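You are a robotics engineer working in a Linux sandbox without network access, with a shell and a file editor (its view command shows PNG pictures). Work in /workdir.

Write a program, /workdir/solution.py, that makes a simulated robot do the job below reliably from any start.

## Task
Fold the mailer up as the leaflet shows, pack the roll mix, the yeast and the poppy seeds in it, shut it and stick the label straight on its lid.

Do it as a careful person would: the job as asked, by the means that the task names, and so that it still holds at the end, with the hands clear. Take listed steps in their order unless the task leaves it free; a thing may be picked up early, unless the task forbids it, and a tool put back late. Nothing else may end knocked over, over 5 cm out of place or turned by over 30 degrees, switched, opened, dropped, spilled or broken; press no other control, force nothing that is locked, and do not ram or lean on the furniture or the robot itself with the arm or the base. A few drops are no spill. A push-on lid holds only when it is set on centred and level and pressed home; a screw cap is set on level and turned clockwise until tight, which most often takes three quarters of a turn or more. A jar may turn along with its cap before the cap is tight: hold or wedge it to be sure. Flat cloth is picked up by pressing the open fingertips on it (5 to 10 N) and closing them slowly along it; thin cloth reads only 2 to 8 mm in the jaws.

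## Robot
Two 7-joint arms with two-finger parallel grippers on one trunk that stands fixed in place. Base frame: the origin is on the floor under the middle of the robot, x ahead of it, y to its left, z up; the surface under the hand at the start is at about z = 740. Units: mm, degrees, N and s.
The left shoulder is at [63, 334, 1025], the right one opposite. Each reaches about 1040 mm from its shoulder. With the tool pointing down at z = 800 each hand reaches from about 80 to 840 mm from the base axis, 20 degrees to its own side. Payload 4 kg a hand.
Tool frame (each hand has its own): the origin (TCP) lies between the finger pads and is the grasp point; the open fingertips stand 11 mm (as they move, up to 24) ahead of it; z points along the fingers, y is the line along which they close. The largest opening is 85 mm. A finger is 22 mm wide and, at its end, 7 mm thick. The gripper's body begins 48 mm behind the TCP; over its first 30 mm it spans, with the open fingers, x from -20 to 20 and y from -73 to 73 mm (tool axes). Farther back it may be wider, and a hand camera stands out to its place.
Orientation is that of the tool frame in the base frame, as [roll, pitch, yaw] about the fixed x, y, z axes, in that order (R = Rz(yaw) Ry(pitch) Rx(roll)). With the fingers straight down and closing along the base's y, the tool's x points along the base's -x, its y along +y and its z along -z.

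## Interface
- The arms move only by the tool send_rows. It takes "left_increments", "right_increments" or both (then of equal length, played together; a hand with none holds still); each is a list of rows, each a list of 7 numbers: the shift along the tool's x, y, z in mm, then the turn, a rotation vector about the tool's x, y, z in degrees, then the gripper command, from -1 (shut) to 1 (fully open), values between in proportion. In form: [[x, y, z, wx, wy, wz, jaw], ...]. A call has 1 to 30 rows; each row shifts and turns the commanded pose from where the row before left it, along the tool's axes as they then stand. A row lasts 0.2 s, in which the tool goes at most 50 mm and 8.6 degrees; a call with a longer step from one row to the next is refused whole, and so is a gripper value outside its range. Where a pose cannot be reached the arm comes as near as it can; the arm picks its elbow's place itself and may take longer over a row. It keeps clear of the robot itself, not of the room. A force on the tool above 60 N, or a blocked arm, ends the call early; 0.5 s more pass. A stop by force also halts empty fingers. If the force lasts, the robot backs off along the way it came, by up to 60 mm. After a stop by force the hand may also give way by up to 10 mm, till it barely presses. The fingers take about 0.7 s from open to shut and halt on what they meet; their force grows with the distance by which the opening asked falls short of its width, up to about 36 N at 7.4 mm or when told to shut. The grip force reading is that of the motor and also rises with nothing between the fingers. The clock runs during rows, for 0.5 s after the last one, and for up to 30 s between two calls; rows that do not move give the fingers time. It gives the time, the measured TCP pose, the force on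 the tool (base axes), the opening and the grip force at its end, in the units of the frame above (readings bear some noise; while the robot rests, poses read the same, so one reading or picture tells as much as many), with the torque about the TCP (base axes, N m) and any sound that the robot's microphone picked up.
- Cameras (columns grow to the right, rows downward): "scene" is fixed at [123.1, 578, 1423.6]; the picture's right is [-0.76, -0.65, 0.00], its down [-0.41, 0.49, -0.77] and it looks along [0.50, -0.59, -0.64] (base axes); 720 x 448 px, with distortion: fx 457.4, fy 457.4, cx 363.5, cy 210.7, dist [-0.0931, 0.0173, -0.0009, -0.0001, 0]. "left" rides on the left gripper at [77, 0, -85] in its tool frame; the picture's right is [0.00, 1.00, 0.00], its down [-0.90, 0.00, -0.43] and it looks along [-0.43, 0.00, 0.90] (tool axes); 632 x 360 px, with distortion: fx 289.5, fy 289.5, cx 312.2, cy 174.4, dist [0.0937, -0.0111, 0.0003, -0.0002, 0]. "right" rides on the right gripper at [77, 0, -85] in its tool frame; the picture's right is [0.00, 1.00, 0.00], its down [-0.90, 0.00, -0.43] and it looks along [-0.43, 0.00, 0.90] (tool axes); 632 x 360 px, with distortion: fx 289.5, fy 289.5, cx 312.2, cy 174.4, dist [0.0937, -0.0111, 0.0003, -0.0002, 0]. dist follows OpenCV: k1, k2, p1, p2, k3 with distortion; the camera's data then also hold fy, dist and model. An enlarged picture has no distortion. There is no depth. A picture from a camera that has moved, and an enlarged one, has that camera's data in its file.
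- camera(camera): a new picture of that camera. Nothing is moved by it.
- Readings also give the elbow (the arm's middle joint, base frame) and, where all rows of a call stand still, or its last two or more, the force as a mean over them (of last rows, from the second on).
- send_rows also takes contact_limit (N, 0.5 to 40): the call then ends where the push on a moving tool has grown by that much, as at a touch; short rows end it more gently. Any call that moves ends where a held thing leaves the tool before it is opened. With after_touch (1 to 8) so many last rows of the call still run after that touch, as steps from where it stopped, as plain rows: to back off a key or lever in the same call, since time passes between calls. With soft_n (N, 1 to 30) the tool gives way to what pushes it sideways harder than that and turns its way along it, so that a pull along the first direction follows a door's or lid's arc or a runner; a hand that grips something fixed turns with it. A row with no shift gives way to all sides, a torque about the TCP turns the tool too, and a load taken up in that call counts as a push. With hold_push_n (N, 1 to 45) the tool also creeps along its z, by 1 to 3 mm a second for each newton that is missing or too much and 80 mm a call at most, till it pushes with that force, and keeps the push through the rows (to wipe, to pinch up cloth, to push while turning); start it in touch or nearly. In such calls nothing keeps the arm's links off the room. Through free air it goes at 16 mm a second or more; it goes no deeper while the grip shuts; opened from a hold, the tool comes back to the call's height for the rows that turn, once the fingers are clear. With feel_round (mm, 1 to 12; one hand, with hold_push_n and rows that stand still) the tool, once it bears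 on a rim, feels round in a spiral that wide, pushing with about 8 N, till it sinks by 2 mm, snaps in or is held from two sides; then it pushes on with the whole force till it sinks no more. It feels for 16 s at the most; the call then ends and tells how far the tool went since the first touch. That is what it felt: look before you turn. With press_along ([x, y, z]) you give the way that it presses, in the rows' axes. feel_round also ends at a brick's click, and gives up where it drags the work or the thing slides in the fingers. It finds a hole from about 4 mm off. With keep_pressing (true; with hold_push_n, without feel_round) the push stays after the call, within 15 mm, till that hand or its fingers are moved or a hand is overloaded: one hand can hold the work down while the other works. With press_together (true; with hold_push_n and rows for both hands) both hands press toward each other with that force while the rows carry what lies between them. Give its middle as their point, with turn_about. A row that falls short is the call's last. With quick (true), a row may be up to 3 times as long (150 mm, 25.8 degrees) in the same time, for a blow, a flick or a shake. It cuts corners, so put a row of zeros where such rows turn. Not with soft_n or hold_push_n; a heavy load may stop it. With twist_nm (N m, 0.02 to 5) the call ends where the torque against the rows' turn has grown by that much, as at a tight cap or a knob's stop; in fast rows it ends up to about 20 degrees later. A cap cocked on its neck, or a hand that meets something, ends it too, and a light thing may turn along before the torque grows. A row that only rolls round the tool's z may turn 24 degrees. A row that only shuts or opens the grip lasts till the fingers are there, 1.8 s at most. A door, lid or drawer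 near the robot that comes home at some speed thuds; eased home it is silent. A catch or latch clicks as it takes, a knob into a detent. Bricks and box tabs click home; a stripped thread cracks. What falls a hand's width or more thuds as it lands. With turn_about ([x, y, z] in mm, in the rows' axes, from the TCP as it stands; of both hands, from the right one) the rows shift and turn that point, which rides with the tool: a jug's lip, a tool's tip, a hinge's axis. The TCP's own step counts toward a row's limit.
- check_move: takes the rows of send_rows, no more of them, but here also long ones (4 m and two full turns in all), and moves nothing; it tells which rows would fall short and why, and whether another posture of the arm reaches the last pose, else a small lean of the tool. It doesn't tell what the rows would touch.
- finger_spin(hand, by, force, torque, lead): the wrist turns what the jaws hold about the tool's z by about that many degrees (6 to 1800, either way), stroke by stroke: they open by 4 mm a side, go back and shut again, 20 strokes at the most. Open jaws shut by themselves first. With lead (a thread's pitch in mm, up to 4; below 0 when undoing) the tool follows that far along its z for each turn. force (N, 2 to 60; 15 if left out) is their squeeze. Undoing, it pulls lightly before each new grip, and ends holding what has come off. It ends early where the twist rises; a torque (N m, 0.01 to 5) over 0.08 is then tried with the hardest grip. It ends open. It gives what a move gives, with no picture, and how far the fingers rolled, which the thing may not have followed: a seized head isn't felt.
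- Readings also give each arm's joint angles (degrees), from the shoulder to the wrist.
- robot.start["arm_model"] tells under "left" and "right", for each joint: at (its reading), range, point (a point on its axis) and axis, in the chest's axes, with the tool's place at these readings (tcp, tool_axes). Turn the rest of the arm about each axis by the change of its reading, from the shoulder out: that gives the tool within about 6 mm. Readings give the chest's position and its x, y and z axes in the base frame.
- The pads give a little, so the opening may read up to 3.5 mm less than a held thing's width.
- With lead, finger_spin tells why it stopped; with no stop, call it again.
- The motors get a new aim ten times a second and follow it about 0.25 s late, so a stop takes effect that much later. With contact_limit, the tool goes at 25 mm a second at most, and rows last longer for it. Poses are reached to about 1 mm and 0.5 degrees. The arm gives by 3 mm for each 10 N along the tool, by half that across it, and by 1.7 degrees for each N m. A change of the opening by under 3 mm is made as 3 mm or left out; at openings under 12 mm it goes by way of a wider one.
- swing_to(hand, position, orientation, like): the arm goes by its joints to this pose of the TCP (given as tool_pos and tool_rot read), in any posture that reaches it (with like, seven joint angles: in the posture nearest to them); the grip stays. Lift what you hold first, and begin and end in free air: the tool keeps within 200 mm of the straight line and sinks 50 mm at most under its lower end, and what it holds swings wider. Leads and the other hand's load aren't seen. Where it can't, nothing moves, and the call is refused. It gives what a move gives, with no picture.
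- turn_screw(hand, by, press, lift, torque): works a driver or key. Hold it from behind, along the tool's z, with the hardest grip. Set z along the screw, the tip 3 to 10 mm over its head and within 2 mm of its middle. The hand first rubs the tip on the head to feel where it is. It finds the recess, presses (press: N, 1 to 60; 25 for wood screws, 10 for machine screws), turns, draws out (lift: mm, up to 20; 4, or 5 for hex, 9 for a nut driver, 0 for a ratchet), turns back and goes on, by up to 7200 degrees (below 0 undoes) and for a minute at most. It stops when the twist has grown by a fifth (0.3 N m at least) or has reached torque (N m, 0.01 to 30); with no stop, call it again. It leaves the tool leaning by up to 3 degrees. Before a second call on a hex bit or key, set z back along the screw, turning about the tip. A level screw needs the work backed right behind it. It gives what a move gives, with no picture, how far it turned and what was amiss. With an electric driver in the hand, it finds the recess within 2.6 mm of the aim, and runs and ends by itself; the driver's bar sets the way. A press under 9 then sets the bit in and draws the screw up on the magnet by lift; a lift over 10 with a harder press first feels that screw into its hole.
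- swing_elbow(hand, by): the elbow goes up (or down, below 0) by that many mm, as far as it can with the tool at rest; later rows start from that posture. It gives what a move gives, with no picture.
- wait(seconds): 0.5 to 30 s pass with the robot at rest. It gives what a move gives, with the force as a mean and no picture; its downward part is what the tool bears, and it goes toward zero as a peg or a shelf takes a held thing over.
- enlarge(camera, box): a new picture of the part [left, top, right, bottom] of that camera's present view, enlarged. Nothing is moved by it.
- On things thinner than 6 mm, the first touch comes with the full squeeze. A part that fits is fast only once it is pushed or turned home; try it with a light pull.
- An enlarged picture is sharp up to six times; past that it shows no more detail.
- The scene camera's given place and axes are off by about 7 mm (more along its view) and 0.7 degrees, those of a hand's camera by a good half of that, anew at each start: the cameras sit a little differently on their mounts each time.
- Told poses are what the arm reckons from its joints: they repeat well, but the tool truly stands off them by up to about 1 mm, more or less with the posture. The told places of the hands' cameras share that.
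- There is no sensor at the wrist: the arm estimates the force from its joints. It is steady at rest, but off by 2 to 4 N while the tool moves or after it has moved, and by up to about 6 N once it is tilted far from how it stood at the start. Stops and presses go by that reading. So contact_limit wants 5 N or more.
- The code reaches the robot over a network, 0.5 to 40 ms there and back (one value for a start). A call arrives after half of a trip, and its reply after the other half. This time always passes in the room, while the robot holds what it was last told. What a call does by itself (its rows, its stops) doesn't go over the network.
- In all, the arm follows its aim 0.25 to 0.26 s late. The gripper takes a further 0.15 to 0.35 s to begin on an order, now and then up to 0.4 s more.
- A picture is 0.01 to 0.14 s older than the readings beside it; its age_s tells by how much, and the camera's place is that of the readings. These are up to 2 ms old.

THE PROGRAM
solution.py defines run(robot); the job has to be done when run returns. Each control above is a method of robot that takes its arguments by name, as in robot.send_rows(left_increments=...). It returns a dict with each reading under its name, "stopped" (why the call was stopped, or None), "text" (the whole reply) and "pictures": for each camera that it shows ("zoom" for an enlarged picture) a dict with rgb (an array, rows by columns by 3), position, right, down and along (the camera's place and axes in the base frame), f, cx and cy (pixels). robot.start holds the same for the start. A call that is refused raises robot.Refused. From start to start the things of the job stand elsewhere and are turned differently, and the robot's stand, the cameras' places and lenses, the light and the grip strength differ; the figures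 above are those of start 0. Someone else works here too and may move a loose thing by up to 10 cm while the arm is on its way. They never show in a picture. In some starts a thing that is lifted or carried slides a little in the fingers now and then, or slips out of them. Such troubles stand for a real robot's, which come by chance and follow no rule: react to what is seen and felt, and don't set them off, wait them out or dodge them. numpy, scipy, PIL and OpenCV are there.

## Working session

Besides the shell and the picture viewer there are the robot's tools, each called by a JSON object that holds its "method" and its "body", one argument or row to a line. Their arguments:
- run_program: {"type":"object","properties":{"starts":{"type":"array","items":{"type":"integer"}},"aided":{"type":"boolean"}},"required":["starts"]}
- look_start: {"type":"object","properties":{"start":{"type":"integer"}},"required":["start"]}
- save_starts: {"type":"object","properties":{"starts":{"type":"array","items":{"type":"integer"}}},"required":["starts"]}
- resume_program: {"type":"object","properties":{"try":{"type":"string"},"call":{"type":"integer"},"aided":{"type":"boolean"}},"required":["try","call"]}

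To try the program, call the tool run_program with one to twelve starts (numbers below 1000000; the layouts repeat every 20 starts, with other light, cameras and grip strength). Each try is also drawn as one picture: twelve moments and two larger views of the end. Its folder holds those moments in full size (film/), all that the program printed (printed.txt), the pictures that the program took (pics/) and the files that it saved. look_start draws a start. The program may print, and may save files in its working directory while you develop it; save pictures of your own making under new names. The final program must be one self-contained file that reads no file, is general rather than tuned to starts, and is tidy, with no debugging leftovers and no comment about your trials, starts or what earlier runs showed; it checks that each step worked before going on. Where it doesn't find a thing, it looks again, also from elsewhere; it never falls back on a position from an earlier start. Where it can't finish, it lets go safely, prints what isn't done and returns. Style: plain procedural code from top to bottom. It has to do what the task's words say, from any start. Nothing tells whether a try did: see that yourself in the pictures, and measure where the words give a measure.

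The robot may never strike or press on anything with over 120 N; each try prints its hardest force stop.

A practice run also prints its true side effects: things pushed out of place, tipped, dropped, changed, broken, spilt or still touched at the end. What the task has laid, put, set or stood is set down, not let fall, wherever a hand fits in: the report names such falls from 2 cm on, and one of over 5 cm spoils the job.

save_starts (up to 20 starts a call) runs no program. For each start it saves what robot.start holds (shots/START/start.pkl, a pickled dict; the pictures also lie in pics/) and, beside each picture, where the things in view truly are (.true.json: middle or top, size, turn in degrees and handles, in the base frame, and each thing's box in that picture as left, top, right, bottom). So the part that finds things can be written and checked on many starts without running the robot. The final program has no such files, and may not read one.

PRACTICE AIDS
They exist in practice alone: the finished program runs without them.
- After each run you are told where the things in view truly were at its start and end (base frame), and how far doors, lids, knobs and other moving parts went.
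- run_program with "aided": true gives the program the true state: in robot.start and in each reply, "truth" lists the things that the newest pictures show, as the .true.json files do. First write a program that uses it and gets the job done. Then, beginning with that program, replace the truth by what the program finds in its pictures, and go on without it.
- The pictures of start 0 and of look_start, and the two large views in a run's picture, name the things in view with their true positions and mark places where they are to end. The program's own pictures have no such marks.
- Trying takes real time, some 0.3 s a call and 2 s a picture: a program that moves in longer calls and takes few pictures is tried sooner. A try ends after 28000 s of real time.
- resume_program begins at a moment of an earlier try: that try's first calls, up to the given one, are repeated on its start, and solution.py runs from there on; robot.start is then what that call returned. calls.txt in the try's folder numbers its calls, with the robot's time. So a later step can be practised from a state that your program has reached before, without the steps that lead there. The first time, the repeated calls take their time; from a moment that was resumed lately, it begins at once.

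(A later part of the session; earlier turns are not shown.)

```bash
cd /workdir && cat dev/core.py dev/see.py
```

```text
import re

import numpy as np
import cv2
from scipy.optimize import least_squares
from scipy.spatial.transform import Rotation

X, Y, Z = np.eye(3)
HANDS = {1: 'right', -1: 'left'}
JOINT_LIMITS = np.array([175, 126, 175, 145, 175, 117, 175.])
CAMERA = np.array([77, 0, -85.])
state = {}


class Failed(Exception):
    """A step did not work."""


class OutOfReach(Failed):
    """An arm's joints came to their ends."""


def check(condition, trouble):
    if not condition:
        raise Failed(trouble)


def vec(*values):
    return np.array(values, float)


def unit(v):
    v = np.asarray(v, float)
    return v / np.linalg.norm(v)


def turn(axis, degrees):
    return Rotation.from_rotvec(unit(axis) * np.radians(degrees)).as_matrix()


def sin(degrees):
    return np.sin(np.radians(degrees))


def cos(degrees):
    return np.cos(np.radians(degrees))


def wrap(degrees, period=360):
    return (degrees + period / 2) % period - period / 2


# ---------------------------------------------------------------- the arms

def measured(s):
    reply, name = state['reply'], HANDS[s]
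    return (np.array(reply[name + '_tool_pos'], float),
            Rotation.from_euler('xyz', reply[name + '_tool_rot'], degrees=True).as_matrix())


def force(s):
    return np.array(state['reply'][HANDS[s] + '_wrist_force'], float)


def opening(s):
    return state['reply'][HANDS[s] + '_gripper_width']


def begin(robot):
    state.clear()
    state.update(robot=robot, reply=robot.start, table=740.0, clicks=0, hold=None, raised=set(), creases={}, packs={})
    state['mount'] = {s: np.zeros(6) for s in HANDS}
    state['card'] = {s: vec(0.22, 0.36) for s in HANDS}
    state['aim'] = {s: measured(s) for s in HANDS}
    state['jaw'] = {s: float(np.clip(opening(s), 0, 85)) for s in HANDS}


def tip_length(width):
    """How far the fingertips stand ahead of the tool's origin at an opening."""
    return np.sqrt(57.5 ** 2 - (width / 2 - 5.5) ** 2) - 33.2


def blend(a, b, k):
    swing = Rotation.from_matrix(a[1].T @ b[1]).as_rotvec()
    return a[0] + (b[0] - a[0]) * k, a[1] @ Rotation.from_rotvec(swing * k).as_matrix()


def row_count(a, b, step, angle):
    swing = np.degrees(Rotation.from_matrix(a[1].T @ b[1]).magnitude())
    return int(np.ceil(max(1, np.linalg.norm(b[0] - a[0]) / step, swing / angle) - 1e-6))


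def send(tracks, carrying=False, **options):
    """Play one pose per row. A hand without a track gets rows that stand still, so that it keeps its push.

    Returns False if a touch that was asked for ended the move or if a carried thing was lost."""
    count = max(len(track) for track in tracks.values())
    tracks = {s: tracks.get(s, [state['aim'][s]] * count) for s in HANDS}
    first = 0
    while first < count:
        rows, last = {}, min(count, first + 30)
        for s, name in HANDS.items():
            rows[name + '_increments'] = [
                [*(a[1].T @ (b[0] - a[0])).round(5).tolist(),
                 *Rotation.from_matrix(a[1].T @ b[1]).as_rotvec(degrees=True).round(5).tolist(), state['jaw'][s] / 42.5 - 1]
                for a, b in zip([state['aim'][s]] + tracks[s][first:last], tracks[s][first:last])]
        reply = state['reply'] = state['robot'].send_rows(**rows, **options)
        trace(reply, tracks)  # DEV
        state['clicks'] += sum(line.count('click') for line in reply['text'].splitlines() if line.startswith('heard'))
        why = reply['stopped'] or ('out of reach' if 'out of reach' in reply['text'] else None)
        if why is None:
            state['aim'].update({s: tracks[s][last - 1] for s in HANDS})
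            first = last
            continue
        for s in HANDS:
            if np.linalg.norm(force(s)) < 15 or 'limit' in why:
                state['aim'][s] = measured(s)
        if 'as much as was asked' in why or ('left the tool' in why and carrying):
            return False
        check('left the tool' in why or why == 'out of reach', 'an arm was stopped: ' + why)
        first = min(count - 1, first + int(re.search(r'row (\d+)', reply['stopped'] or reply['text']).group(1)) - 1)
        if why == 'out of reach':
            for s, name in HANDS.items():
                if name + ' hand out of reach' in reply['text']:
                    state['aim'][s] = measured(s)
                    if row_count(measured(s), tracks[s][first], 12, 3.5) > 1:
                        raise OutOfReach(f'the {name} hand cannot reach a pose')
            first += 1
        if first < count and not move_both({s: [tracks[s][first]] for s in HANDS}, step=30, carrying=carrying, **options):
            return False
        first += 1
    return True


def move_both(ways, step=40, angle=8, **options):
    """Take each hand through its list of poses; the lists are equally long and played together."""
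    tracks = {s: [] for s in ways}
    for i in range(len(next(iter(ways.values())))):
        starts = {s: ways[s][i - 1] if i else state['aim'][s] for s in ways}
        count = max(row_count(starts[s], ways[s][i], step, angle) for s in ways)
        for s in ways:
            tracks[s] += [blend(starts[s], ways[s][i], (k + 1) / count) for k in range(count)]
    return send(tracks, **options)


def move(s, *poses, **options):
    return move_both({s: poses}, **options)


def shift(s, by, **options):
    position, axes = state['aim'][s]
    return move(s, (position + by, axes), **options)


def stay(seconds):
    return send({1: [state['aim'][1]] * max(1, round(seconds / 0.2))})


def set_jaw(s, width):
    state['jaw'][s] = float(width)
    stay(1.2)


def posture(s, pose, swivel):
    """Joint angles for a tool pose with the elbow swung outward by so many degrees, or None."""
    position, axes = pose
    shoulder = vec(60, -330 * s, 1025)
    wrist = position - 309.5 * axes[:, 2]
    span = np.linalg.norm(wrist - shoulder)
    if not 235 < span < 730:
        return None
    line = (wrist - shoulder) / span
    along = (420.8 ** 2 - 314.3 ** 2 + span ** 2) / (2 * span)
    elbow = shoulder + along * line + np.sqrt(420.8 ** 2 - along ** 2) * (turn(line, s * swivel) @ unit(Z - line * line[2]))
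    frame, angles = np.eye(3), []
    for link in (elbow - shoulder, wrist - elbow, axes[:, 2]):
        x, y, z = frame.T @ unit(link)
        about_z, about_y = np.degrees(np.arctan2(y, x)), np.degrees(np.arccos(np.clip(z, -1, 1)))
        frame = frame @ turn(Z, about_z) @ turn(Y, about_y)
        angles += [about_z, about_y]
    x, y, _ = -frame.T @ axes[:, 0]
    return vec(*angles, np.degrees(np.arctan2(y, x))) * [s, 1, -s, 1, -s, 1, -s]


def best_swivel(s, poses):
    """The elbow's place that keeps the joints farthest from their ends through these poses, and that margin."""
    best = (-np.inf, 20, -180)
    for swivel in range(-20, 71, 10):
        joints = [posture(s, pose, swivel) for pose in poses]
        if any(q is None for q in joints):
            continue
        margin = (JOINT_LIMITS - np.abs(np.unwrap(joints, period=360, axis=0))).min()
        best = max(best, (min(margin, 20) - 0.2 * abs(swivel - 20), swivel, margin))
    return best[1:]


def in_reach(s, pose):
    """The pose, drawn toward the shoulder if the arm is too short for it."""
    position, axes = pose
    span = position - 309.5 * axes[:, 2] - vec(60, -330 * s, 1025)
    level = np.hypot(*span[:2])
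    return position - span * [1, 1, 0] * max(0, 1 - np.sqrt(700 ** 2 - span[2] ** 2) / level), axes


def swing(s, *poses):
    """Go by the joints to the first pose, in a posture that also suits the others."""
    position, axes = poses[0]
    swivel, margin = best_swivel(s, poses)
    like = posture(s, poses[0], swivel)
    check(like is not None, 'a pose is out of reach')
    state['reply'] = state['robot'].swing_to(
        hand=HANDS[s], position=position.tolist(), like=like.tolist(),
        orientation=Rotation.from_matrix(axes).as_euler('xyz', degrees=True).tolist())
    trace(state['reply'], None, f'swing {s} sw {swivel} margin {margin:.0f}' if margin < 8 else None)  # DEV
    state['aim'][s] = poses[0]


# ---------------------------------------------------------------- poses in the mailer's frame
# u points to the mailer's right, v to its back (the lid), z up; the origin is on the table under the base's middle.

def set_mailer(x, y, yaw):
    state['origin'], state['frame'] = vec(x, y, state['table']), turn(Z, yaw)


def mailer_pose():
    return vec(*state['origin'][:2], np.degrees(np.arctan2(state['frame'][1, 0], state['frame'][0, 0])))


def to_world(point):
    return state['origin'] + state['frame'] @ np.asarray(point, float)


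def to_mailer(point):
    return state['frame'].T @ (point - state['origin'])


def stance(camera, lean_u=0, lean_v=0):
    """Tool axes: the hand leans from its fingertips toward +u and +v by these angles, its camera stands out that way."""
    z = -unit([np.tan(np.radians(lean_u)), np.tan(np.radians(lean_v)), 1])
    x = unit(np.asarray(camera, float) - z * (z @ camera))
    return np.column_stack([x, np.cross(z, x), z])


def spot(axes, width=0, lead=None, pad=None):
    """A point of the fingertips in the tool's frame: their middle, the middle of the outer edge that leads
    in a direction, or the end of the pad that faces a direction."""
    point = vec(0, 0, tip_length(width))
    if lead is not None:
        x, y, _ = axes.T @ np.asarray(lead, float)
        point += [11 * np.sign(x), 0, 0] if abs(x) > abs(y) else [0, (7 + width / 2) * np.sign(y), 0]
    if pad is not None:
        point[1] -= width / 2 * np.sign(axes[:, 1] @ pad)
    return point


def at(point, axes, width=0, **which):
    world = state['frame'] @ axes
    return to_world(point) - world @ spot(axes, width, **which), world


def tip(s, width=0, **which):
    position, axes = measured(s)
    return to_mailer(position + axes @ spot(state['frame'].T @ axes, width, **which))


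def park_pose(s, axes):
    return vec(400, np.clip(state['origin'][1] - s * 330, -520, 520), state['table'] + 290), upright(axes)


def park(s):
    position, axes = state['aim'][s]
    rest = park_pose(s, axes)
    try:
        move(s, (vec(*position[:2], max(position[2], state['table'] + 210)), axes), rest)
    except OutOfReach:
        swing(s, rest)


def upright(axes):
    """The tool's axes when it points straight down with its camera toward the same side."""
    return stance(axes[:, 0] * [1, 1, 0])


def move_in_frame(s, by, **options):
    return shift(s, state['frame'] @ np.asarray(by, float), **options)


def above(pose, height):
    return pose[0] + Z * height, pose[1]


def press_down(newtons, *hands):
    """Press the fingertips, which stand just over the work, straight down on it."""
    stay(0.4)
    free = {s: force(s) for s in hands}
    inward = {s: unit((vec(60, -330 * s, 0) - state['aim'][s][0]) * [1, 1, 0]) for s in hands}
    steps = {s: -Z * (4 + newtons / 6) + inward[s] * newtons / 20 for s in hands}
    for _ in range(7):
        move_both({s: [(state['aim'][s][0] + steps[s], state['aim'][s][1])] for s in hands}, step=5)
        loads = {s: force(s) - free[s] for s in hands}
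        if all(abs(newtons - load[2]) < 3 and np.hypot(*load[:2]) < 3 for load in loads.values()):
            return
        for s, load in loads.items():
            depth = np.clip((newtons - load[2]) / 2.2, -8, 9)
            steps[s] = -Z * depth + inward[s] * depth * 0.3 + load * [0.25, 0.25, 0]


def rise(height, *hands):
    """Take hands straight up until their fingertips are this far over the table."""
    ways = {}
    for s in hands:
        position, axes = measured(s)[0], state['aim'][s][1]
        lacking = state['table'] + height - (position + axes @ spot(axes, state['jaw'][s]))[2]
        ways[s] = [(position + Z * min(5, max(lacking, 0)), axes), (position + Z * max(lacking, 0), axes)]
    move_both(ways, step=30)


# ---------------------------------------------------------------- the shapes of things

def slab(outline, low, high):
    """The corners of a convex plate, padded to a common count."""
    outline = list(outline) + [outline[-1]] * (8 - len(outline))
    return np.array([(u, v, z) for z in (low, high) for u, v in outline], float)


def rectangle(left, right, near, far):
    return [(left, near), (right, near), (right, far), (left, far)]


def mailer_panels():
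    """For each panel of the blank: the panel that it hangs on, a point of that crease, its direction, and the corners."""
    panels = {'base': (None, (0, 0), X, rectangle(-98, 98, -59, 59)),
              'front': ('base', (0, -59), -X, rectangle(-95, 95, -116, -59)),
              'back': ('base', (0, 59), X, rectangle(-95, 95, 59, 117)),
              'lid': ('back', (0, 117), X, rectangle(-87, 87, 117, 231.7)),
              'tuck': ('lid', (0, 231.7), X, [(-82, 231.7), (82, 231.7), (82, 262), (76, 277), (61, 283), (-61, 283), (-76, 277), (-82, 262)])}
    for s, side in HANDS.items():
        for name, parent, outline in (
                ('front ear', 'front', [(95, -62), (149.5, -62), (149.5, -100), (124, -113.5), (95, -115)]),
                ('back ear', 'back', [(95, 62), (149.5, 62), (149.5, 100), (124, 113.5), (95, 115)]),
                ('wing', 'lid', [(87, 121), (103, 128), (118, 141), (129, 155), (135, 169), (135, 208), (87, 225)]),
                ('outer wall', 'base', rectangle(98, 156.4, -60, 60)),
                ('wall top', side + ' outer wall', rectangle(156.4, 163.2, -56, 56)),
                ('inner wall', side + ' wall top', [(163.2, -56), (219.3, -53), (219.3, 53), (163.2, 56)])):
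            panels[f'{side} {name}'] = (parent, (outline[0][0] * s, 0), -Y * s, [(u * s, v) for u, v in outline])
    return {name: (parent, vec(*point, 1.5), axis, slab(outline, 0, 3)) for name, (parent, point, axis, outline) in panels.items()}


PANELS = mailer_panels()
# Light things look so many pixels larger all round than they are.
GLARE = 0.5
CELL = 4.0
GRID = np.meshgrid(np.arange(60, 1060, CELL), np.arange(-800, 800, CELL), indexing='ij')


def mailer_shape(angles):
    """The corners of all panels in the mailer's frame, with the creases at these angles."""
    frames = {None: (np.eye(3), np.zeros(3))}
    for name, (parent, point, axis, _) in PANELS.items():
        axes, origin = frames[parent]
        bend = cv2.Rodrigues(axis * np.radians(angles.get(name, 0)))[0]
        frames[name] = axes @ bend, origin + axes @ (point - bend @ point)
    return np.array([PANELS[name][3] @ frames[name][0].T + frames[name][1] for name in PANELS])


def box_shape(length, width, height, foot=0):
    return slab(rectangle(-length / 2, length / 2, -width / 2, width / 2), foot, height)[None]


def placed(shape, place):
    """A shape that stands on the table at x, y and yaw."""
    x, y, yaw = place[:3]
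    return shape @ np.array([[cos(yaw), sin(yaw), 0], [-sin(yaw), cos(yaw), 0], [0, 0, 1]]) + [x, y, state['table']]


def hand_shape(s, whole):
    """Blocks that enclose a hand's fingers and knuckles and, for the whole hand, its camera and the forearm."""
    position, axes = measured(s)
< truncated lines 379-393 >
...(points - picture['position']) @ picture['axes'] - mount[:3]) @ cv2.Rodrigues(np.radians(mount[3:]))[0]


def project(picture, points, mount=None):
    local = in_camera(picture, points, mount)
    return local[..., :2] / np.maximum(local[..., 2:], 8) * picture['focal'] + picture['centre']


def draw(corners, size, scale=1):
    """The mask of convex solids whose corners are given in pixels."""
    mask = np.zeros((size[0] // scale, size[1] // scale), np.uint8)
    for solid in (((corners + 0.5) / scale - 0.5) * 8).round().astype(np.int32):
        cv2.fillConvexPoly(mask, cv2.convexHull(solid), 1, shift=3)
    return mask


def sample(image, pixels):
    pixels = pixels.astype(np.float32)
    return cv2.remap(image, pixels[..., 0], pixels[..., 1], cv2.INTER_LINEAR)


def develop(s, shot):
    """A camera's picture without the lens's distortion, with its colours apart from their brightness."""
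    lens = np.array([[shot['f'], 0, shot['cx']], [0, shot.get('fy', shot['f']), shot['cy']], [0, 0, 1]])
    rgba = np.dstack([shot['rgb'], np.ones(shot['rgb'].shape[:2])]).astype(np.float32)
    rgba = cv2.undistort(rgba, lens, np.array(shot.get('dist', np.zeros(5)), float))
    red, green, blue = np.log(cv2.GaussianBlur(rgba[..., :3], (0, 0), 1.1) + 3).transpose(2, 0, 1)
    picture = dict(hand=s, position=np.array(shot['position']), axes=np.column_stack([shot['right'], shot['down'], shot['along']]),
                   focal=lens.diagonal()[:2], centre=lens[:2, 2], rgb=cv2.GaussianBlur(rgba[..., :3], (0, 0), 0.7),
                   red=red - green, yellow=green - blue, light=green)
    hands = np.vstack([hand_shape(s, False), hand_shape(-s, True)])
    hands = hands[in_camera(picture, hands)[..., 2].max(1) > 30]
    picture['seen'] = cv2.erode(((rgba[..., 3] > 0.99) > draw(project(picture, hands), green.shape)).astype(np.float32), np.ones((5, 5)))
    return picture


def photograph(s):
    stay(0.4)
    reply = state['robot'].camera(camera=HANDS[s])
    keep(s, reply)  # DEV
    return develop(s, reply['pictures'][HANDS[s]])


def ramp(values, low, high):
    return np.clip((values - low) / (high - low), 0, 1)


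def likeness(picture, thing):
    """How much each pixel has the colour of a thing, from 0 to 1."""
    if thing not in picture:
        red, yellow = (picture[tint] - card for tint, card in zip(('red', 'yellow'), state['card'][picture['hand']]))
        if thing == 'card':
            like = ramp(yellow - red, -0.125, -0.035) * ramp(yellow, -0.19, -0.11) * ramp(yellow - red, 0.36, 0.28)
        elif thing == 'wood':
            light = picture['light'] - np.percentile(picture['light'], 80)
            like = (red > -0.1) & (yellow - red < -0.06) & (light < -0.1) & (light > -1.7)
        elif thing == 'yeast':
            washed_out = (ramp(picture['yellow'] - picture['red'], 0.13, 0.19) * ramp(picture['red'], 0.13, 0.09)
                          * ramp(picture['light'], 5.25, 5.35))
            like = np.maximum(ramp(yellow - red, 0.16, 0.36), washed_out)
        elif thing == 'poppy seeds':
            like = ramp(red + yellow, -0.5, -0.7) * ramp(picture['light'], 3.6, 4)
        else:
            like = ramp(red, -0.04, -0.1) * ramp(yellow, 0.05, -0.05) * ramp(picture['light'], 4.75, 5.05)
            like = cv2.morphologyEx(like.astype(np.float32), cv2.MORPH_CLOSE, np.ones((7, 7)))
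        picture[thing] = like.astype(np.float32)
    return picture[thing]


def agreement(pictures, thing, solids):
    """How many more pixels inside the outline of these solids have the thing's colour than lack it."""
    total = 0
    for picture in pictures:
        if thing + ' votes' not in picture:
            votes = (2 * likeness(picture, thing) - 1) * picture['seen']
            picture[thing + ' votes'] = cv2.resize(votes, (votes.shape[1] // 2, votes.shape[0] // 2), interpolation=cv2.INTER_AREA)
        mask = draw(project(picture, solids), picture['seen'].shape, 2)
        total += 4 * cv2.mean(picture[thing + ' votes'], mask)[0] * cv2.countNonZero(mask)
    return total


def find_edges(picture, thing, corners, reach):
    """Search across a drawn outline for the thing's edge.

    Returns how each point of the outline that was matched follows from the corners, the outline's normal there,
    the edge's distance along that normal from the picture's corner, and the share of the visible outline that was matched."""
    size, flat = picture['seen'].shape, corners.reshape(-1, 2)
    mixes, normals = [], []
    for first, solid in zip(range(0, len(flat), corners.shape[1]), corners):
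        hull = first + cv2.convexHull(solid.astype(np.float32), returnPoints=False)[:, 0]
        for a, b in zip(hull, np.roll(hull, -1)):
            side = flat[b] - flat[a]
            count = int(min(np.hypot(*side) / 4, 150))
            mixes += [(a, b, (k + 0.5) / count) for k in range(count)]
            normals += [unit([side[1], -side[0]]) for _ in range(min(count, 1))] * count
    mixes, normals = np.reshape(mixes, (-1, 3)), np.reshape(normals, (-1, 2))
    points = on_outline(corners, mixes)
    steps = np.arange(-reach - 3, reach + 3.1, 0.5)
    lines = points[:, None] + normals[:, None] * steps[:, None]
    free = np.zeros(0, bool) if not len(mixes) else (
        (sample(picture['seen'], lines).min(1) > 0.99)
        & (sample(draw(corners, size), points[:, None] + normals[:, None] * vec(2, 4.5)[:, None]).max(1) == 0))
    if not free.any():
        return mixes[free], normals[free], np.zeros(0), 0
    mixes, normals, points, lines = mixes[free], normals[free], points[free], lines[free]
    like, rgb = sample(likeness(picture, thing), lines), sample(picture['rgb'], lines)
    gate = np.clip(like[:, 1:-11] + like[:, :-12] - like[:, 11:-1] - like[:, 12:], 0, 2) / 2
    strength = gate ** 2 * (np.linalg.norm(rgb[:, 5:-7] - rgb[:, 7:-5], axis=2) + 6)
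    best = strength.argmax(1)[:, None]
    weight = np.maximum(strength - 0.6 * strength.max(1, keepdims=True), 0) * (abs(np.arange(strength.shape[1]) - best) <= 4) + 1e-9
    offset = weight @ steps[6:-6] / weight.sum(1) - GLARE
    good = (np.take_along_axis(gate, best, 1)[:, 0] > 0.4) & (abs(offset) < reach - 0.3)
    return mixes[good], normals[good], ((points * normals).sum(1) + offset)[good], len(good)


def on_outline(corners, mixes):
    flat, share = corners.reshape(-1, 2), mixes[:, 2:]
    return flat[mixes[:, 0].astype(int)] * (1 - share) + flat[mixes[:, 1].astype(int)] * share


def fit(pictures, thing, outlines, guess, spread, reaches=(12, 7, 4, 3)):
    """Refine the numbers that describe a thing until its outlines, one for each picture, lie on its edges.

    Returns the numbers, their uncertainty and the share of the visible outline that was matched."""
    guess, spread = np.array(guess, float), np.array(spread, float)
    values = guess.copy()
    for reach in reaches:
        edges = [find_edges(picture, thing, corners, reach) for picture, corners in zip(pictures, outlines(values))]

        def misses(values):
            return np.concatenate([(on_outline(corners, mixes) * normals).sum(1) - distance
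                                   for corners, (mixes, normals, distance, _) in zip(outlines(values), edges)])

        miss = misses(values)
        slopes = np.column_stack([(misses(values + step) - miss) * 20 for step in np.diag(spread / 20)])
        change = np.zeros(len(values))
        for _ in range(8):
            weighted = slopes.T / (1 + ((miss + slopes @ change) / (reach / 4)) ** 2) / 4
            normal = weighted @ slopes + np.eye(len(values))
            change = -np.linalg.solve(normal, weighted @ miss + (values - guess) / spread)
        values += change * spread
    matched = (abs(miss + slopes @ change) < 1.8).sum() / max(1, sum(edge[3] for edge in edges))
    return values, spread * np.sqrt(np.linalg.inv(normal).diagonal()), matched


# ---------------------------------------------------------------- finding things

def top_view(pictures, thing, height=0):
    """How much a level plane has a thing's colour, as the mean of the pictures, and where it is seen at all."""
    points = np.dstack([*GRID, np.full(GRID[0].shape, state['table'] + height)])
    total, count = 0, 0
    for picture in pictures:
        pixels = project(picture, points)
        seen = sample(picture['seen'], pixels) > 0.99
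        total, count = total + sample(likeness(picture, thing), pixels) * seen, count + seen
    return (total / np.maximum(count, 1)).astype(np.float32), count > 0


def on_grid(points):
    return (points[..., 1::-1] - [GRID[1][0, 0], GRID[0][0, 0]]) / CELL


def footprint(shape, place, margin=0):
    mask = draw(on_grid(placed(shape, place)), GRID[0].shape)
    return clearance(mask == 0) <= margin


def around(place, radius):
    return np.hypot(GRID[0] - place[0], GRID[1] - place[1]) < radius


def clearance(free):
    return np.minimum(cv2.distanceTransform(free.astype(np.uint8), cv2.DIST_L2, 5), 500) * CELL


def locate(pictures, thing, shape, yaws, allowed=True):
    """The place where a shape's plan best covers a patch of a thing's colour, and how well it does, up to 1."""
    like, seen = top_view(pictures, thing, shape[..., 2].max())
    half = int(np.hypot(shape[..., 0], shape[..., 1]).max() / CELL) + 6
    best = (-np.inf,)
    for yaw in yaws:
        plan = draw(placed(shape, (0, 0, yaw))[..., 1::-1] / CELL + half, (2 * half + 1,) * 2).astype(np.float32)
        rim = cv2.dilate(plan, np.ones((11, 11))) - cv2.dilate(plan, np.ones((5, 5)))
        score = cv2.filter2D((like - 0.5) * seen, -1, plan / plan.sum() - rim / rim.sum(), borderType=cv2.BORDER_CONSTANT) * allowed
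        best = max(best, (score.max(), GRID[0].flat[score.argmax()], GRID[1].flat[score.argmax()], yaw))
    return vec(*best[1:]), best[0]


def find(pictures, thing, shape, yaws, allowed=True):
    """The place of a rigid thing on the table, or None."""
    place, score = locate(pictures, thing, shape, yaws, allowed)
    place, doubt, matched = fit(pictures, thing, lambda values: [project(picture, placed(shape, values)) for picture in pictures],
                                place, [8, 8, 10], (14, 8, 5, 3))
    found_note(thing, place, score, matched, doubt)  # DEV
    return place if score > 0.5 and matched > 0.25 and score + matched > 1.05 and doubt[:2].max() < 3 else None


def calibrate(pictures):
    """Find the flat blank in views from several sides, and by it how each camera truly sits and how it shows card."""
    blank = mailer_shape({})
    place, _ = locate(pictures, 'card', blank, range(-180, 180, 4))
    tints = {s: [] for s in HANDS}
    for picture in pictures:
        inside = draw(project(picture, placed(blank, place)), picture['seen'].shape) * picture['seen'] > 0
        tints[picture['hand']] += list(zip(picture['red'][inside], picture['yellow'][inside]))
        del picture['card']
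    state['card'].update({s: np.median(tints[s], 0) for s in HANDS if len(tints[s]) > 2000})

    def outlines(values):
        mounts = {1: values[3:9], -1: values[9:]}
        return [project(picture, placed(blank, values), mounts[picture['hand']]) for picture in pictures]

    values, _, matched = fit(pictures, 'card', outlines, [*place] + [0] * 12,
                             [20, 20, 6] + [3, 3, 4, 0.4, 0.4, 0.4] * 2, (14, 10, 7, 4, 3, 3))
    note(f'calibrate {values} {matched:.2f}')  # DEV
    check(matched > 0.7, 'the blank is not found')
    state['mount'] = {1: values[3:9], -1: values[9:]}
    set_mailer(*values[:3])


def expect(spread, angles):
    """Note at about what angles creases now stand; the next looks measure those that have a spread."""
    state['creases'].update({name: (angle, spread) for name, angle in angles.items()})


def angle_of(crease):
    return state['creases'].get(crease, (0, 0))[0]


def present_shape():
    return mailer_shape({name: angle_of(name) for name in state['creases']})


def match_mailer(pictures, widely):
    """Fit the mailer's place and its creases' angles to the pictures."""
    angles = {name: angle for name, (angle, _) in state['creases'].items()}
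    loose = [name for name, (_, spread) in state['creases'].items() if spread]
    guess = vec(*mailer_pose(), *[angles[name] for name in loose])
    held = state['hold'] is not None
    spread = vec(*((3, 3, 1.5) if held else (8, 8, 3)), *[state['creases'][name][1] for name in loose])

    def solids(values):
        return placed(mailer_shape({**angles, **dict(zip(loose, values[3:]))}), values)

    if widely and not held:
        shape, shifts = present_shape(), range(-140, 141, 20)
        guess[:3] = max((guess[:3] + [x, y, yaw] for x in shifts for y in shifts for yaw in range(-30, 31, 15)),
                        key=lambda place: agreement(pictures, 'card', placed(shape, place)))
    values = guess
    for scale in (2, 1, 0.5):
        for step in np.diag(spread * scale)[3 * held:]:
            values = max((values + step * k for k in (0, 1, -1, 2, -2)),
                         key=lambda v: agreement(pictures, 'card', solids(v)) - 15 * (((v - guess) / spread) ** 2).sum())
    values, doubt, matched = fit(pictures, 'card', lambda v: [project(picture, solids(v)) for picture in pictures], values, spread, (8, 5, 3, 3))
    state['fit'] = (values, doubt, matched, loose)  # DEV
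    if matched < 0.6 or doubt[:2].max() > 2.5:
        return False
    set_mailer(*values[:3])
    state['creases'].update({name: (angle, min(before, 3 + 2 * after))
                             for name, angle, before, after in zip(loose, values[3:], spread[3:], doubt[3:])})
    return True


def look(*hands):
    pictures = [photograph(s) for s in hands]
    before = snapshot()  # DEV
    found = match_mailer(pictures, False) or match_mailer(pictures, True)
    found = compare(before, found)  # DEV
    return found


def view(s):
    """Look at the mailer from above the hand's side of it, and from elsewhere if need be."""
    axes = upright(state['aim'][s][1])
    for u, v, z in ((150, 0, 265), (200, -70, 330), (170, 70, 330)):
        hover(s, (to_world([u * s, v, z]), axes))
        if look(s):
            return
    raise Failed('the mailer is not seen')


def look_down(s, place):
    """A picture from nearly straight over a place on the table."""
    axes = upright(state['aim'][s][1])
    rise(130, s)
    hover(s, (vec(*state['aim'][s][0][:2], state['table'] + 275), axes), in_reach(s, (vec(*place[:2], state['table'] + 290), axes)))
    return photograph(s)


def turn_hand(s, width, *poses):
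    """Turn a hand at its parking place toward the work to come."""
    state['jaw'][s] = float(width)
    park(s)
    swing(s, park_pose(s, poses[0][1]), *poses)


def hover(s, *poses):
    """Go through free air; where the joints come to their ends on the way, turn the hand round first."""
    try:
        move(s, *poses)
    except OutOfReach:
        turn_hand(s, state['jaw'][s], poses[-1])
        move(s, poses[-1])


def prepare(s, width, *poses):
    turn_hand(s, width, *poses)
    view(s)
```

```bash
cd /workdir && sed -n 305,315p dev/core.py; sed -n 1,12p dev/see.py; cat dev/place.py dev/main.py dev/devtools.py
```

```text
            steps[s] = -Z * depth + inward[s] * depth * 0.3 + load * [0.25, 0.25, 0]


def rise(height, *hands):
    """Take hands straight up until their fingertips are this far over the table."""
    ways = {}
    for s in hands:
        position, axes = measured(s)[0], state['aim'][s][1]
        lacking = state['table'] + height - (position + axes @ spot(axes, state['jaw'][s]))[2]
        ways[s] = [(position + Z * min(5, max(lacking, 0)), axes), (position + Z * max(lacking, 0), axes)]
    move_both(ways, step=30)


# ---------------------------------------------------------------- the shapes of things

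def slab(outline, low, high):
    """The corners of a convex plate, padded to a common count."""
    outline = list(outline) + [outline[-1]] * (8 - len(outline))
    return np.array([(u, v, z) for z in (low, high) for u, v in outline], float)


def rectangle(left, right, near, far):
    return [(left, near), (right, near), (right, far), (left, far)]


# ---------------------------------------------------------------- making room

def zone(*rectangles):
    return np.array([slab(rectangle(*sides), 0, 1) for sides in rectangles])


# The room that the hands need round the mailer: free of fixtures, free of packs, and free for lifting the left side.
HAND_ROOM = zone((0, 272, -65, 65), (0, 250, -170, 170), (-100, 195, 0, 285))
FOLD_ROOM = zone((-235, 235, -75, 75), (-190, 190, -145, 145), (-150, 150, 0, 295))
SIDE_ROOM = zone((-262, 0, -80, 80), (-190, 190, -145, 145), (-150, 150, 0, 200))
# The cameras' first places: ahead, out to the hand's side, their heading and their lean.
SURVEY = ((520, 470, 90, -8), (600, 130, 0, -5), (520, -30, -90, 0))


def survey():
    """Look the table over from several sides."""
    pictures = []
    for s, places in ((1, SURVEY[:1]), (-1, SURVEY[::-1]), (1, SURVEY[1:])):
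        for ahead, out, heading, lean in places:
            axes = turn(Z, -s * heading) @ stance(X, lean, 0)
            swing(s, (vec(ahead, -s * out, state['table'] + 450) - axes @ CAMERA, axes))
            pictures.append(photograph(s))
    calibrate(pictures)
    bare = (top_view(pictures, 'wood')[0] > 0.45) | footprint(present_shape(), mailer_pose(), 12)
    for name in PACKS:
        state['packs'][name] = find_pack(name, pictures, clearance(~bare) < 50)
    bare = clearance(clearance(~(bare | packs_footprint(25))) < 9) > 9
    off_table = (bare[:, abs(GRID[1][0]) < 500].mean(1) < 0.55) & (GRID[0][:, 0] < state['origin'][0])
    state['edge'] = GRID[0][off_table, 0].max(initial=GRID[0].min()) + CELL / 2
    state['bare'] = bare | (GRID[0] < state['edge'] + 10)
    state['feeder'] = find_label(pictures)
    note('edge', state['edge'])  # DEV
    park(1)
    for name in PACKS:
        if state['packs'][name] is None:
            seek_pack(name)


def packs_footprint(margin, *but):
    return np.any([footprint(pack_shape(name), place, margin) for name, place in state['packs'].items()
                   if place is not None and name not in but] + [np.zeros(GRID[0].shape, bool)], 0)


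def packs_within(area):
    return [name for name, place in state['packs'].items() if (footprint(pack_shape(name), place) & area).any()]


def left_side_place(place):
    """The left arm cannot press the left wall home close to its shoulder; the mailer may have to go to the right for that."""
    return vec(place[0], min(place[1], 52 + 0.8 * (place[0] - 410)), place[2])


def folding_room(place):
    return footprint(FOLD_ROOM, place) | footprint(SIDE_ROOM, left_side_place(place))


def next_stroke(place, goal, pivot):
    """Where one stroke takes the blank. A large turn is made in parts, about a pivot that has room round it."""
    twist = wrap(goal[2] - place[2])
    if abs(twist) <= 45:
        return vec(*goal[:2], place[2] + twist)
    middle = place[:2] + 60 * turn(Z, place[2])[:2, 1]
    yaw = place[2] + 45 * np.sign(twist) * (np.linalg.norm(middle - pivot) < 25)
    return vec(*(pivot - 60 * turn(Z, yaw)[:2, 1]), yaw)


def slide_blank(target):
    """Slide and turn the flat blank under the fingertips of both hands."""
    start = mailer_pose()
    points = np.array([(u * k, v, 0) for u, v in ((150, 0), (115, 85), (115, -85), (95, 185), (0, 215), (0, -85)) for k in (1, -1)], float)
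    ends = np.array([placed(points, place) for place in (start, target)])
    off_table = ends[..., 0].min(0) < max(state['edge'] + 30, 280)
    downs = {s: at(points[np.argmin(s * ends[..., 1].sum(0) + 1e4 * off_table)] + Z * 7,
                   turn(Z, -(start[2] + target[2]) / 2) @ stance(-Y * s)) for s in HANDS}
    for s in HANDS:
        if state['aim'][s][1][:, 0] @ downs[s][1][:, 0] < 0.5 or state['jaw'][s]:
            turn_hand(s, 0, downs[s])
    move_both({s: [above(downs[s], 150)] for s in HANDS})
    if not look(1, -1) or np.linalg.norm(mailer_pose() - start) > 12:
        return
    move_both({s: [downs[s]] for s in HANDS})
    press_down(11, 1, -1)
    held = {s: (to_mailer(state['aim'][s][0]), state['frame'].T @ state['aim'][s][1]) for s in HANDS}
    ways = {s: [] for s in HANDS}
    for k in np.linspace(0.14, 1.12, 8):
        set_mailer(*(start + (target - start) * [min(1.12, 1.5 * k), min(1.12, 1.5 * k), k]))
        for s in HANDS:
            ways[s].append((to_world(held[s][0]), state['frame'] @ held[s][1]))
    move_both(ways, step=12, angle=3)
    set_mailer(*target)
    rise(220, 1, -1)


def place_blank():
    """Bring the blank square in front of the robot, where the hands have room to fold it."""
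    places = [vec(max(state['edge'] + 145, 410), y, -90) for y in range(-50, 201, 5)]
    goal = min(places, key=lambda place: 20 * (footprint(HAND_ROOM, place) > state['bare']).sum()
               + 60 * len(packs_within(folding_room(place))) + abs(place[1] - 20))
    room = np.minimum(clearance(state['bare']), 255) - 0.1 * np.hypot(GRID[0] - goal[0] - 60, GRID[1] - goal[1])
    best = np.where(GRID[0] > max(state['edge'] + 170, 420), room, -np.inf).argmax()
    pivot = vec(GRID[0].flat[best], GRID[1].flat[best])
    note('goal', goal, 'pivot', pivot)  # DEV
    for _ in range(12):
        place, swept = mailer_pose(), folding_room(goal)
        if np.linalg.norm(place[:2] - goal[:2]) < 9 and abs(wrap(place[2] - goal[2])) < 3:
            return
        for _ in range(6):
            before, place = place, next_stroke(place, goal, pivot)
            for k in np.linspace(0.2, 1, 5):
                swept |= footprint(present_shape(), before + (place - before) * k, 6)
        for name in packs_within(swept):
            park(1)
            set_aside(name, swept)
        slide_blank(next_stroke(mailer_pose(), goal, pivot))
        if not look(1, -1):
            park(1)
            view(-1)
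    raise Failed('the blank cannot be brought into place')


# ---------------------------------------------------------------- the job

STEPS = (('find the things', survey),
         ('bring the blank into place', place_blank),
         ('break the creases of the front and back walls', break_creases),
         ('fold up the back wall', fold_back_wall),
         ('fold up the front wall', fold_front_wall),
         ('fold in the left ears', fold_ears, -1),
         ('fold in the right ears', fold_ears, 1),
         ('fold up and lock the right side', fold_side, 1),
         ('make room on the left', make_room_on_left),
         ('fold up and lock the left side', fold_side, -1),
         ('pack the roll mix', pack, 'roll mix'),
         ('pack the yeast', pack, 'yeast'),
         ('pack the poppy seeds', pack, 'poppy seeds'),
         ('fold the left wing', fold_wing, -1),
         ('fold the right wing', fold_wing, 1),
         ('fold the tuck flap', fold_tuck),
         ('shut the lid', shut_lid),
         ('bring the box into place for the label', make_room_for_label),
         ('lay the label on the lid', lay_label),
         ('press the label on straight', press_label))


def let_go():
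    """Set down what a hand carries, open the fingers and take the hands up and out of the way."""
    state.update(hold=None, aim={s: measured(s) for s in HANDS})
    for s in HANDS:
        try:
            if opening(s) > max(state['jaw'][s] + 1, 35):
                shift(s, -Z * 100, contact_limit=6, carrying=True)
            set_jaw(s, np.clip(opening(s) + 14, 24, 85))
            park(s)
        except (Failed, state['robot'].Refused) as trouble:
            print(f'The {HANDS[s]} hand could not be taken clear: {trouble}.')


def run(robot):
    begin(robot)
    for index, (what, step, *arguments) in enumerate(STEPS):
        if skip_step(index, step, arguments): continue  # DEV
        for _ in range(3):
            try:
                step(*arguments)
                break
            except (Failed, robot.Refused) as trouble:
                print(f'Could not {what}: {trouble}.')
                failed_note()  # DEV
                let_go()
        else:
            print('Not done: ' + '; '.join(what for what, *_ in STEPS[index:]) + '.')
            return
    print('The mailer is folded, packed, shut and labelled.')


# ---------------------------------------------------------------- DEV
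import time as _time, pickle as _pickle, base64 as _b64, copy as _copy, traceback as _tb
np.set_printoptions(suppress=True, linewidth=250, precision=1)
_D = {'n': 0, 'T': {}, 'poses': [], 'step': '', 'last': []}
OVERRIDE = False
def push(s): return -state['frame'].T @ force(s)
def note(*a):
    with open('log.txt', 'a') as f: print(round(state['reply']['time']), *a, file=f)
def trace(r, tracks, extra=None):
    rem = [l[:170] for l in r['text'].split('\n') if not l.startswith(('time', 'left_', 'right_', 'chest', 'left joints', 'right joints', 'stops so far'))]
    if extra: rem.append(extra)
    if rem: note('  !', [x.replace('the held thing left the tool; the commanded pose is now the measured one', 'LEFT')[:130] for x in rem])
    if tracks and 'origin' in state: _D['poses'].append((_D['step'], mailer_pose(), dict(state['jaw']), tracks))
def truth(*cams):
    T = {}
    for c in cams or ('scene',):
        T.update({t['name']: t for t in state['robot'].camera(camera=c).get('truth', [])})
    return T
def short(n): return ''.join(w[0] for w in n.split()).upper().replace('M', '', 1)
def _angles(T):
    last = state.setdefault('true angles', {}); out = []
    for n, t in sorted(T.items()):
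        if 'now' in t and abs(t['now'] - last.get(n, 0)) > 0.9: out.append(f"{short(n)}={t['now']:.0f}"); last[n] = t['now']
    return ' '.join(out)
def snapshot(): return _copy.deepcopy({k: v for k, v in state.items() if k not in ('robot', 'reply', 'room', 'bare')})
def keep(s, r):
    _D['n'] += 1; _D['T'] = {t['name']: t for t in r.get('truth', [])}; _D['last'].append(_D['n'])
    p = dict(r['pictures'][HANDS[s]]); p['rgb'] = cv2.imencode('.png', p['rgb'])[1]
    _pickle.dump(dict(hand=s, pic=p, truth=_D['T'], reply={k: v for k, v in state['reply'].items() if k != 'pictures' and k != 'truth'}, state=snapshot(), step=_D['step']), open(f"p{_D['n']:03d}_{_D['step']}.pkl", 'wb'))
TRUE = {'front': 'front wall', 'back': 'back wall', 'tuck': 'tuck flap', 'left wing': 'left lid wing', 'right wing': 'right lid wing'}
def compare(before, found):
    values, doubt, matched, loose = state['fit']; T = _D['T']
    if 'mailer' not in T:
        note(f"look p{_D['n']} {found} m={matched:.2f} {values[:3]}", ' '.join(f"{short('m ' + n)}={v:.0f}~{d:.0f}" for n, v, d in zip(loose, values[3:], doubt[3:]))); return found
    m = T['mailer']; true = vec(*m['centre'][:2], m['yaw']); e = values[:3] - true; e[2] = wrap(e[2]); out = []
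    for n, v, d in zip(loose, values[3:], doubt[3:]):
        t = T.get('mailer ' + TRUE.get(n, n), {}).get('now')
        if t is None or abs(t) > 2 or abs(v) > 3: out.append(f"{short('m ' + n)}={v:.0f}~{d:.0f}/{'?' if t is None else round(t)}")
        if t is not None and abs(t - v) > 8: out[-1] += '!'
    bad = not found or np.hypot(*e[:2]) > 4 or abs(e[2]) > 2
    note(f"look p{_D['n']} {'BAD ' if bad else ''}m={matched:.2f} at {true} err {e}", *out)
    if bad and OVERRIDE: set_mailer(*true); return True
    return found
def found_note(thing, place, score, matched, doubt):
    t = _D['T'].get(thing); e = ''
    if t: e = f"err {place[:2] - t['centre'][:2]} {wrap(place[2] - t['yaw'], 180):.0f} z{t['centre'][2] - 740:.0f} tilt {t['tilt']}"
    note(f"find p{_D['n']} {thing} {place} s={score:.2f} m={matched:.2f} d={doubt[:2].max():.1f}", e)
def log(tag, *cams, snap=False):
    T = truth(*cams) if 'truth' in state['reply'] or state.get('aided') else {}
    i = lambda v: ','.join(f'{x + 0.01:.0f}' for x in v); m = T.get('mailer')
    note(tag, 'R', i(tip(1, state['jaw'][1])), 'f', i(push(1)), 'L', i(tip(-1, state['jaw'][-1])), 'f', i(push(-1)), '|', _angles(T), '|',
         *((i(to_mailer(np.array(m['centre']))), round(wrap(m['yaw'] - mailer_pose()[2])), m['tilt']) if m else ()))
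    if snap: shot(tag)
    return T
def where(tag, name, *cams):
    t = truth(*cams).get(name) if state.get('aided') else None
    if t: note(tag, name, 'true', t['centre'], t['yaw'], 'in mailer', to_mailer(np.array(t['centre'])), round(wrap(t['yaw'] - mailer_pose()[2], 180)), 'tilt', t['tilt'])
def shot(tag, size=230, point=(0, 20, 60)):
    from PIL import Image
    p = state['scene']; d = to_world(point) - p['position']; z = d @ p['along']
    x, y, w = p['cx'] + p['f'] * (d @ p['right']) / z, p['cy'] + p['f'] * (d @ p['down']) / z, p['f'] * size / z
    x, y = np.clip(x, w, 720 - w), np.clip(y, w * .625, 448 - w * .625)
    r = state['robot'].enlarge(camera='scene', box=[int(x - w), int(y - w * .625), int(x + w), int(y + w * .625)])
    state['n'] = state.get('n', 0) + 1
    Image.fromarray(r['pictures']['zoom']['rgb']).save(f"s{state['n']:02d}_{tag.split()[0]}.png")
class Counted:
    def __init__(s, robot, n): s.r, s.n, s.start, s.Refused = robot, n, robot.start, robot.Refused
    def __getattr__(s, k):
        def f(**kw):
            s.n += 1
            return getattr(s.r, k)(**kw)
        return f
def skip_step(index, step, arguments):
    name = f"{index:02d}{step.__name__}"
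    if RESUME:
        import zlib
        first, n, saved = _pickle.loads(zlib.decompress(_b64.b64decode(RESUME)))
        if index < first: return True
        if index == first: state.update(saved); state['robot'] = Counted(state['robot'], n); _D['n'] = 500
    elif index == 0:
        start = state['robot'].start; state['robot'] = Counted(state['robot'], 0); state['aided'] = 'truth' in start
        state['scene'] = {k: v for k, v in start['pictures']['scene'].items() if k != 'rgb'}
    _pickle.dump(_D['poses'], open('poses.pkl', 'wb'))
    if STOP and index > int(STOP): return True
    _pickle.dump((index, state['robot'].n, {k: v for k, v in state.items() if k not in ('robot', 'reply')}), open(f'ck_{index:02d}.pkl', 'wb'))
    _D['step'] = name; note('==', name, *arguments)
def failed_note():
    note('FAILED', [l.strip() for l in _tb.format_exc().splitlines() if l.startswith('  File') or 'Failed' in l or 'Refused' in l][-5:])
    if 'origin' in state: log('failed', 'scene', 'left', 'right', snap=True)
```

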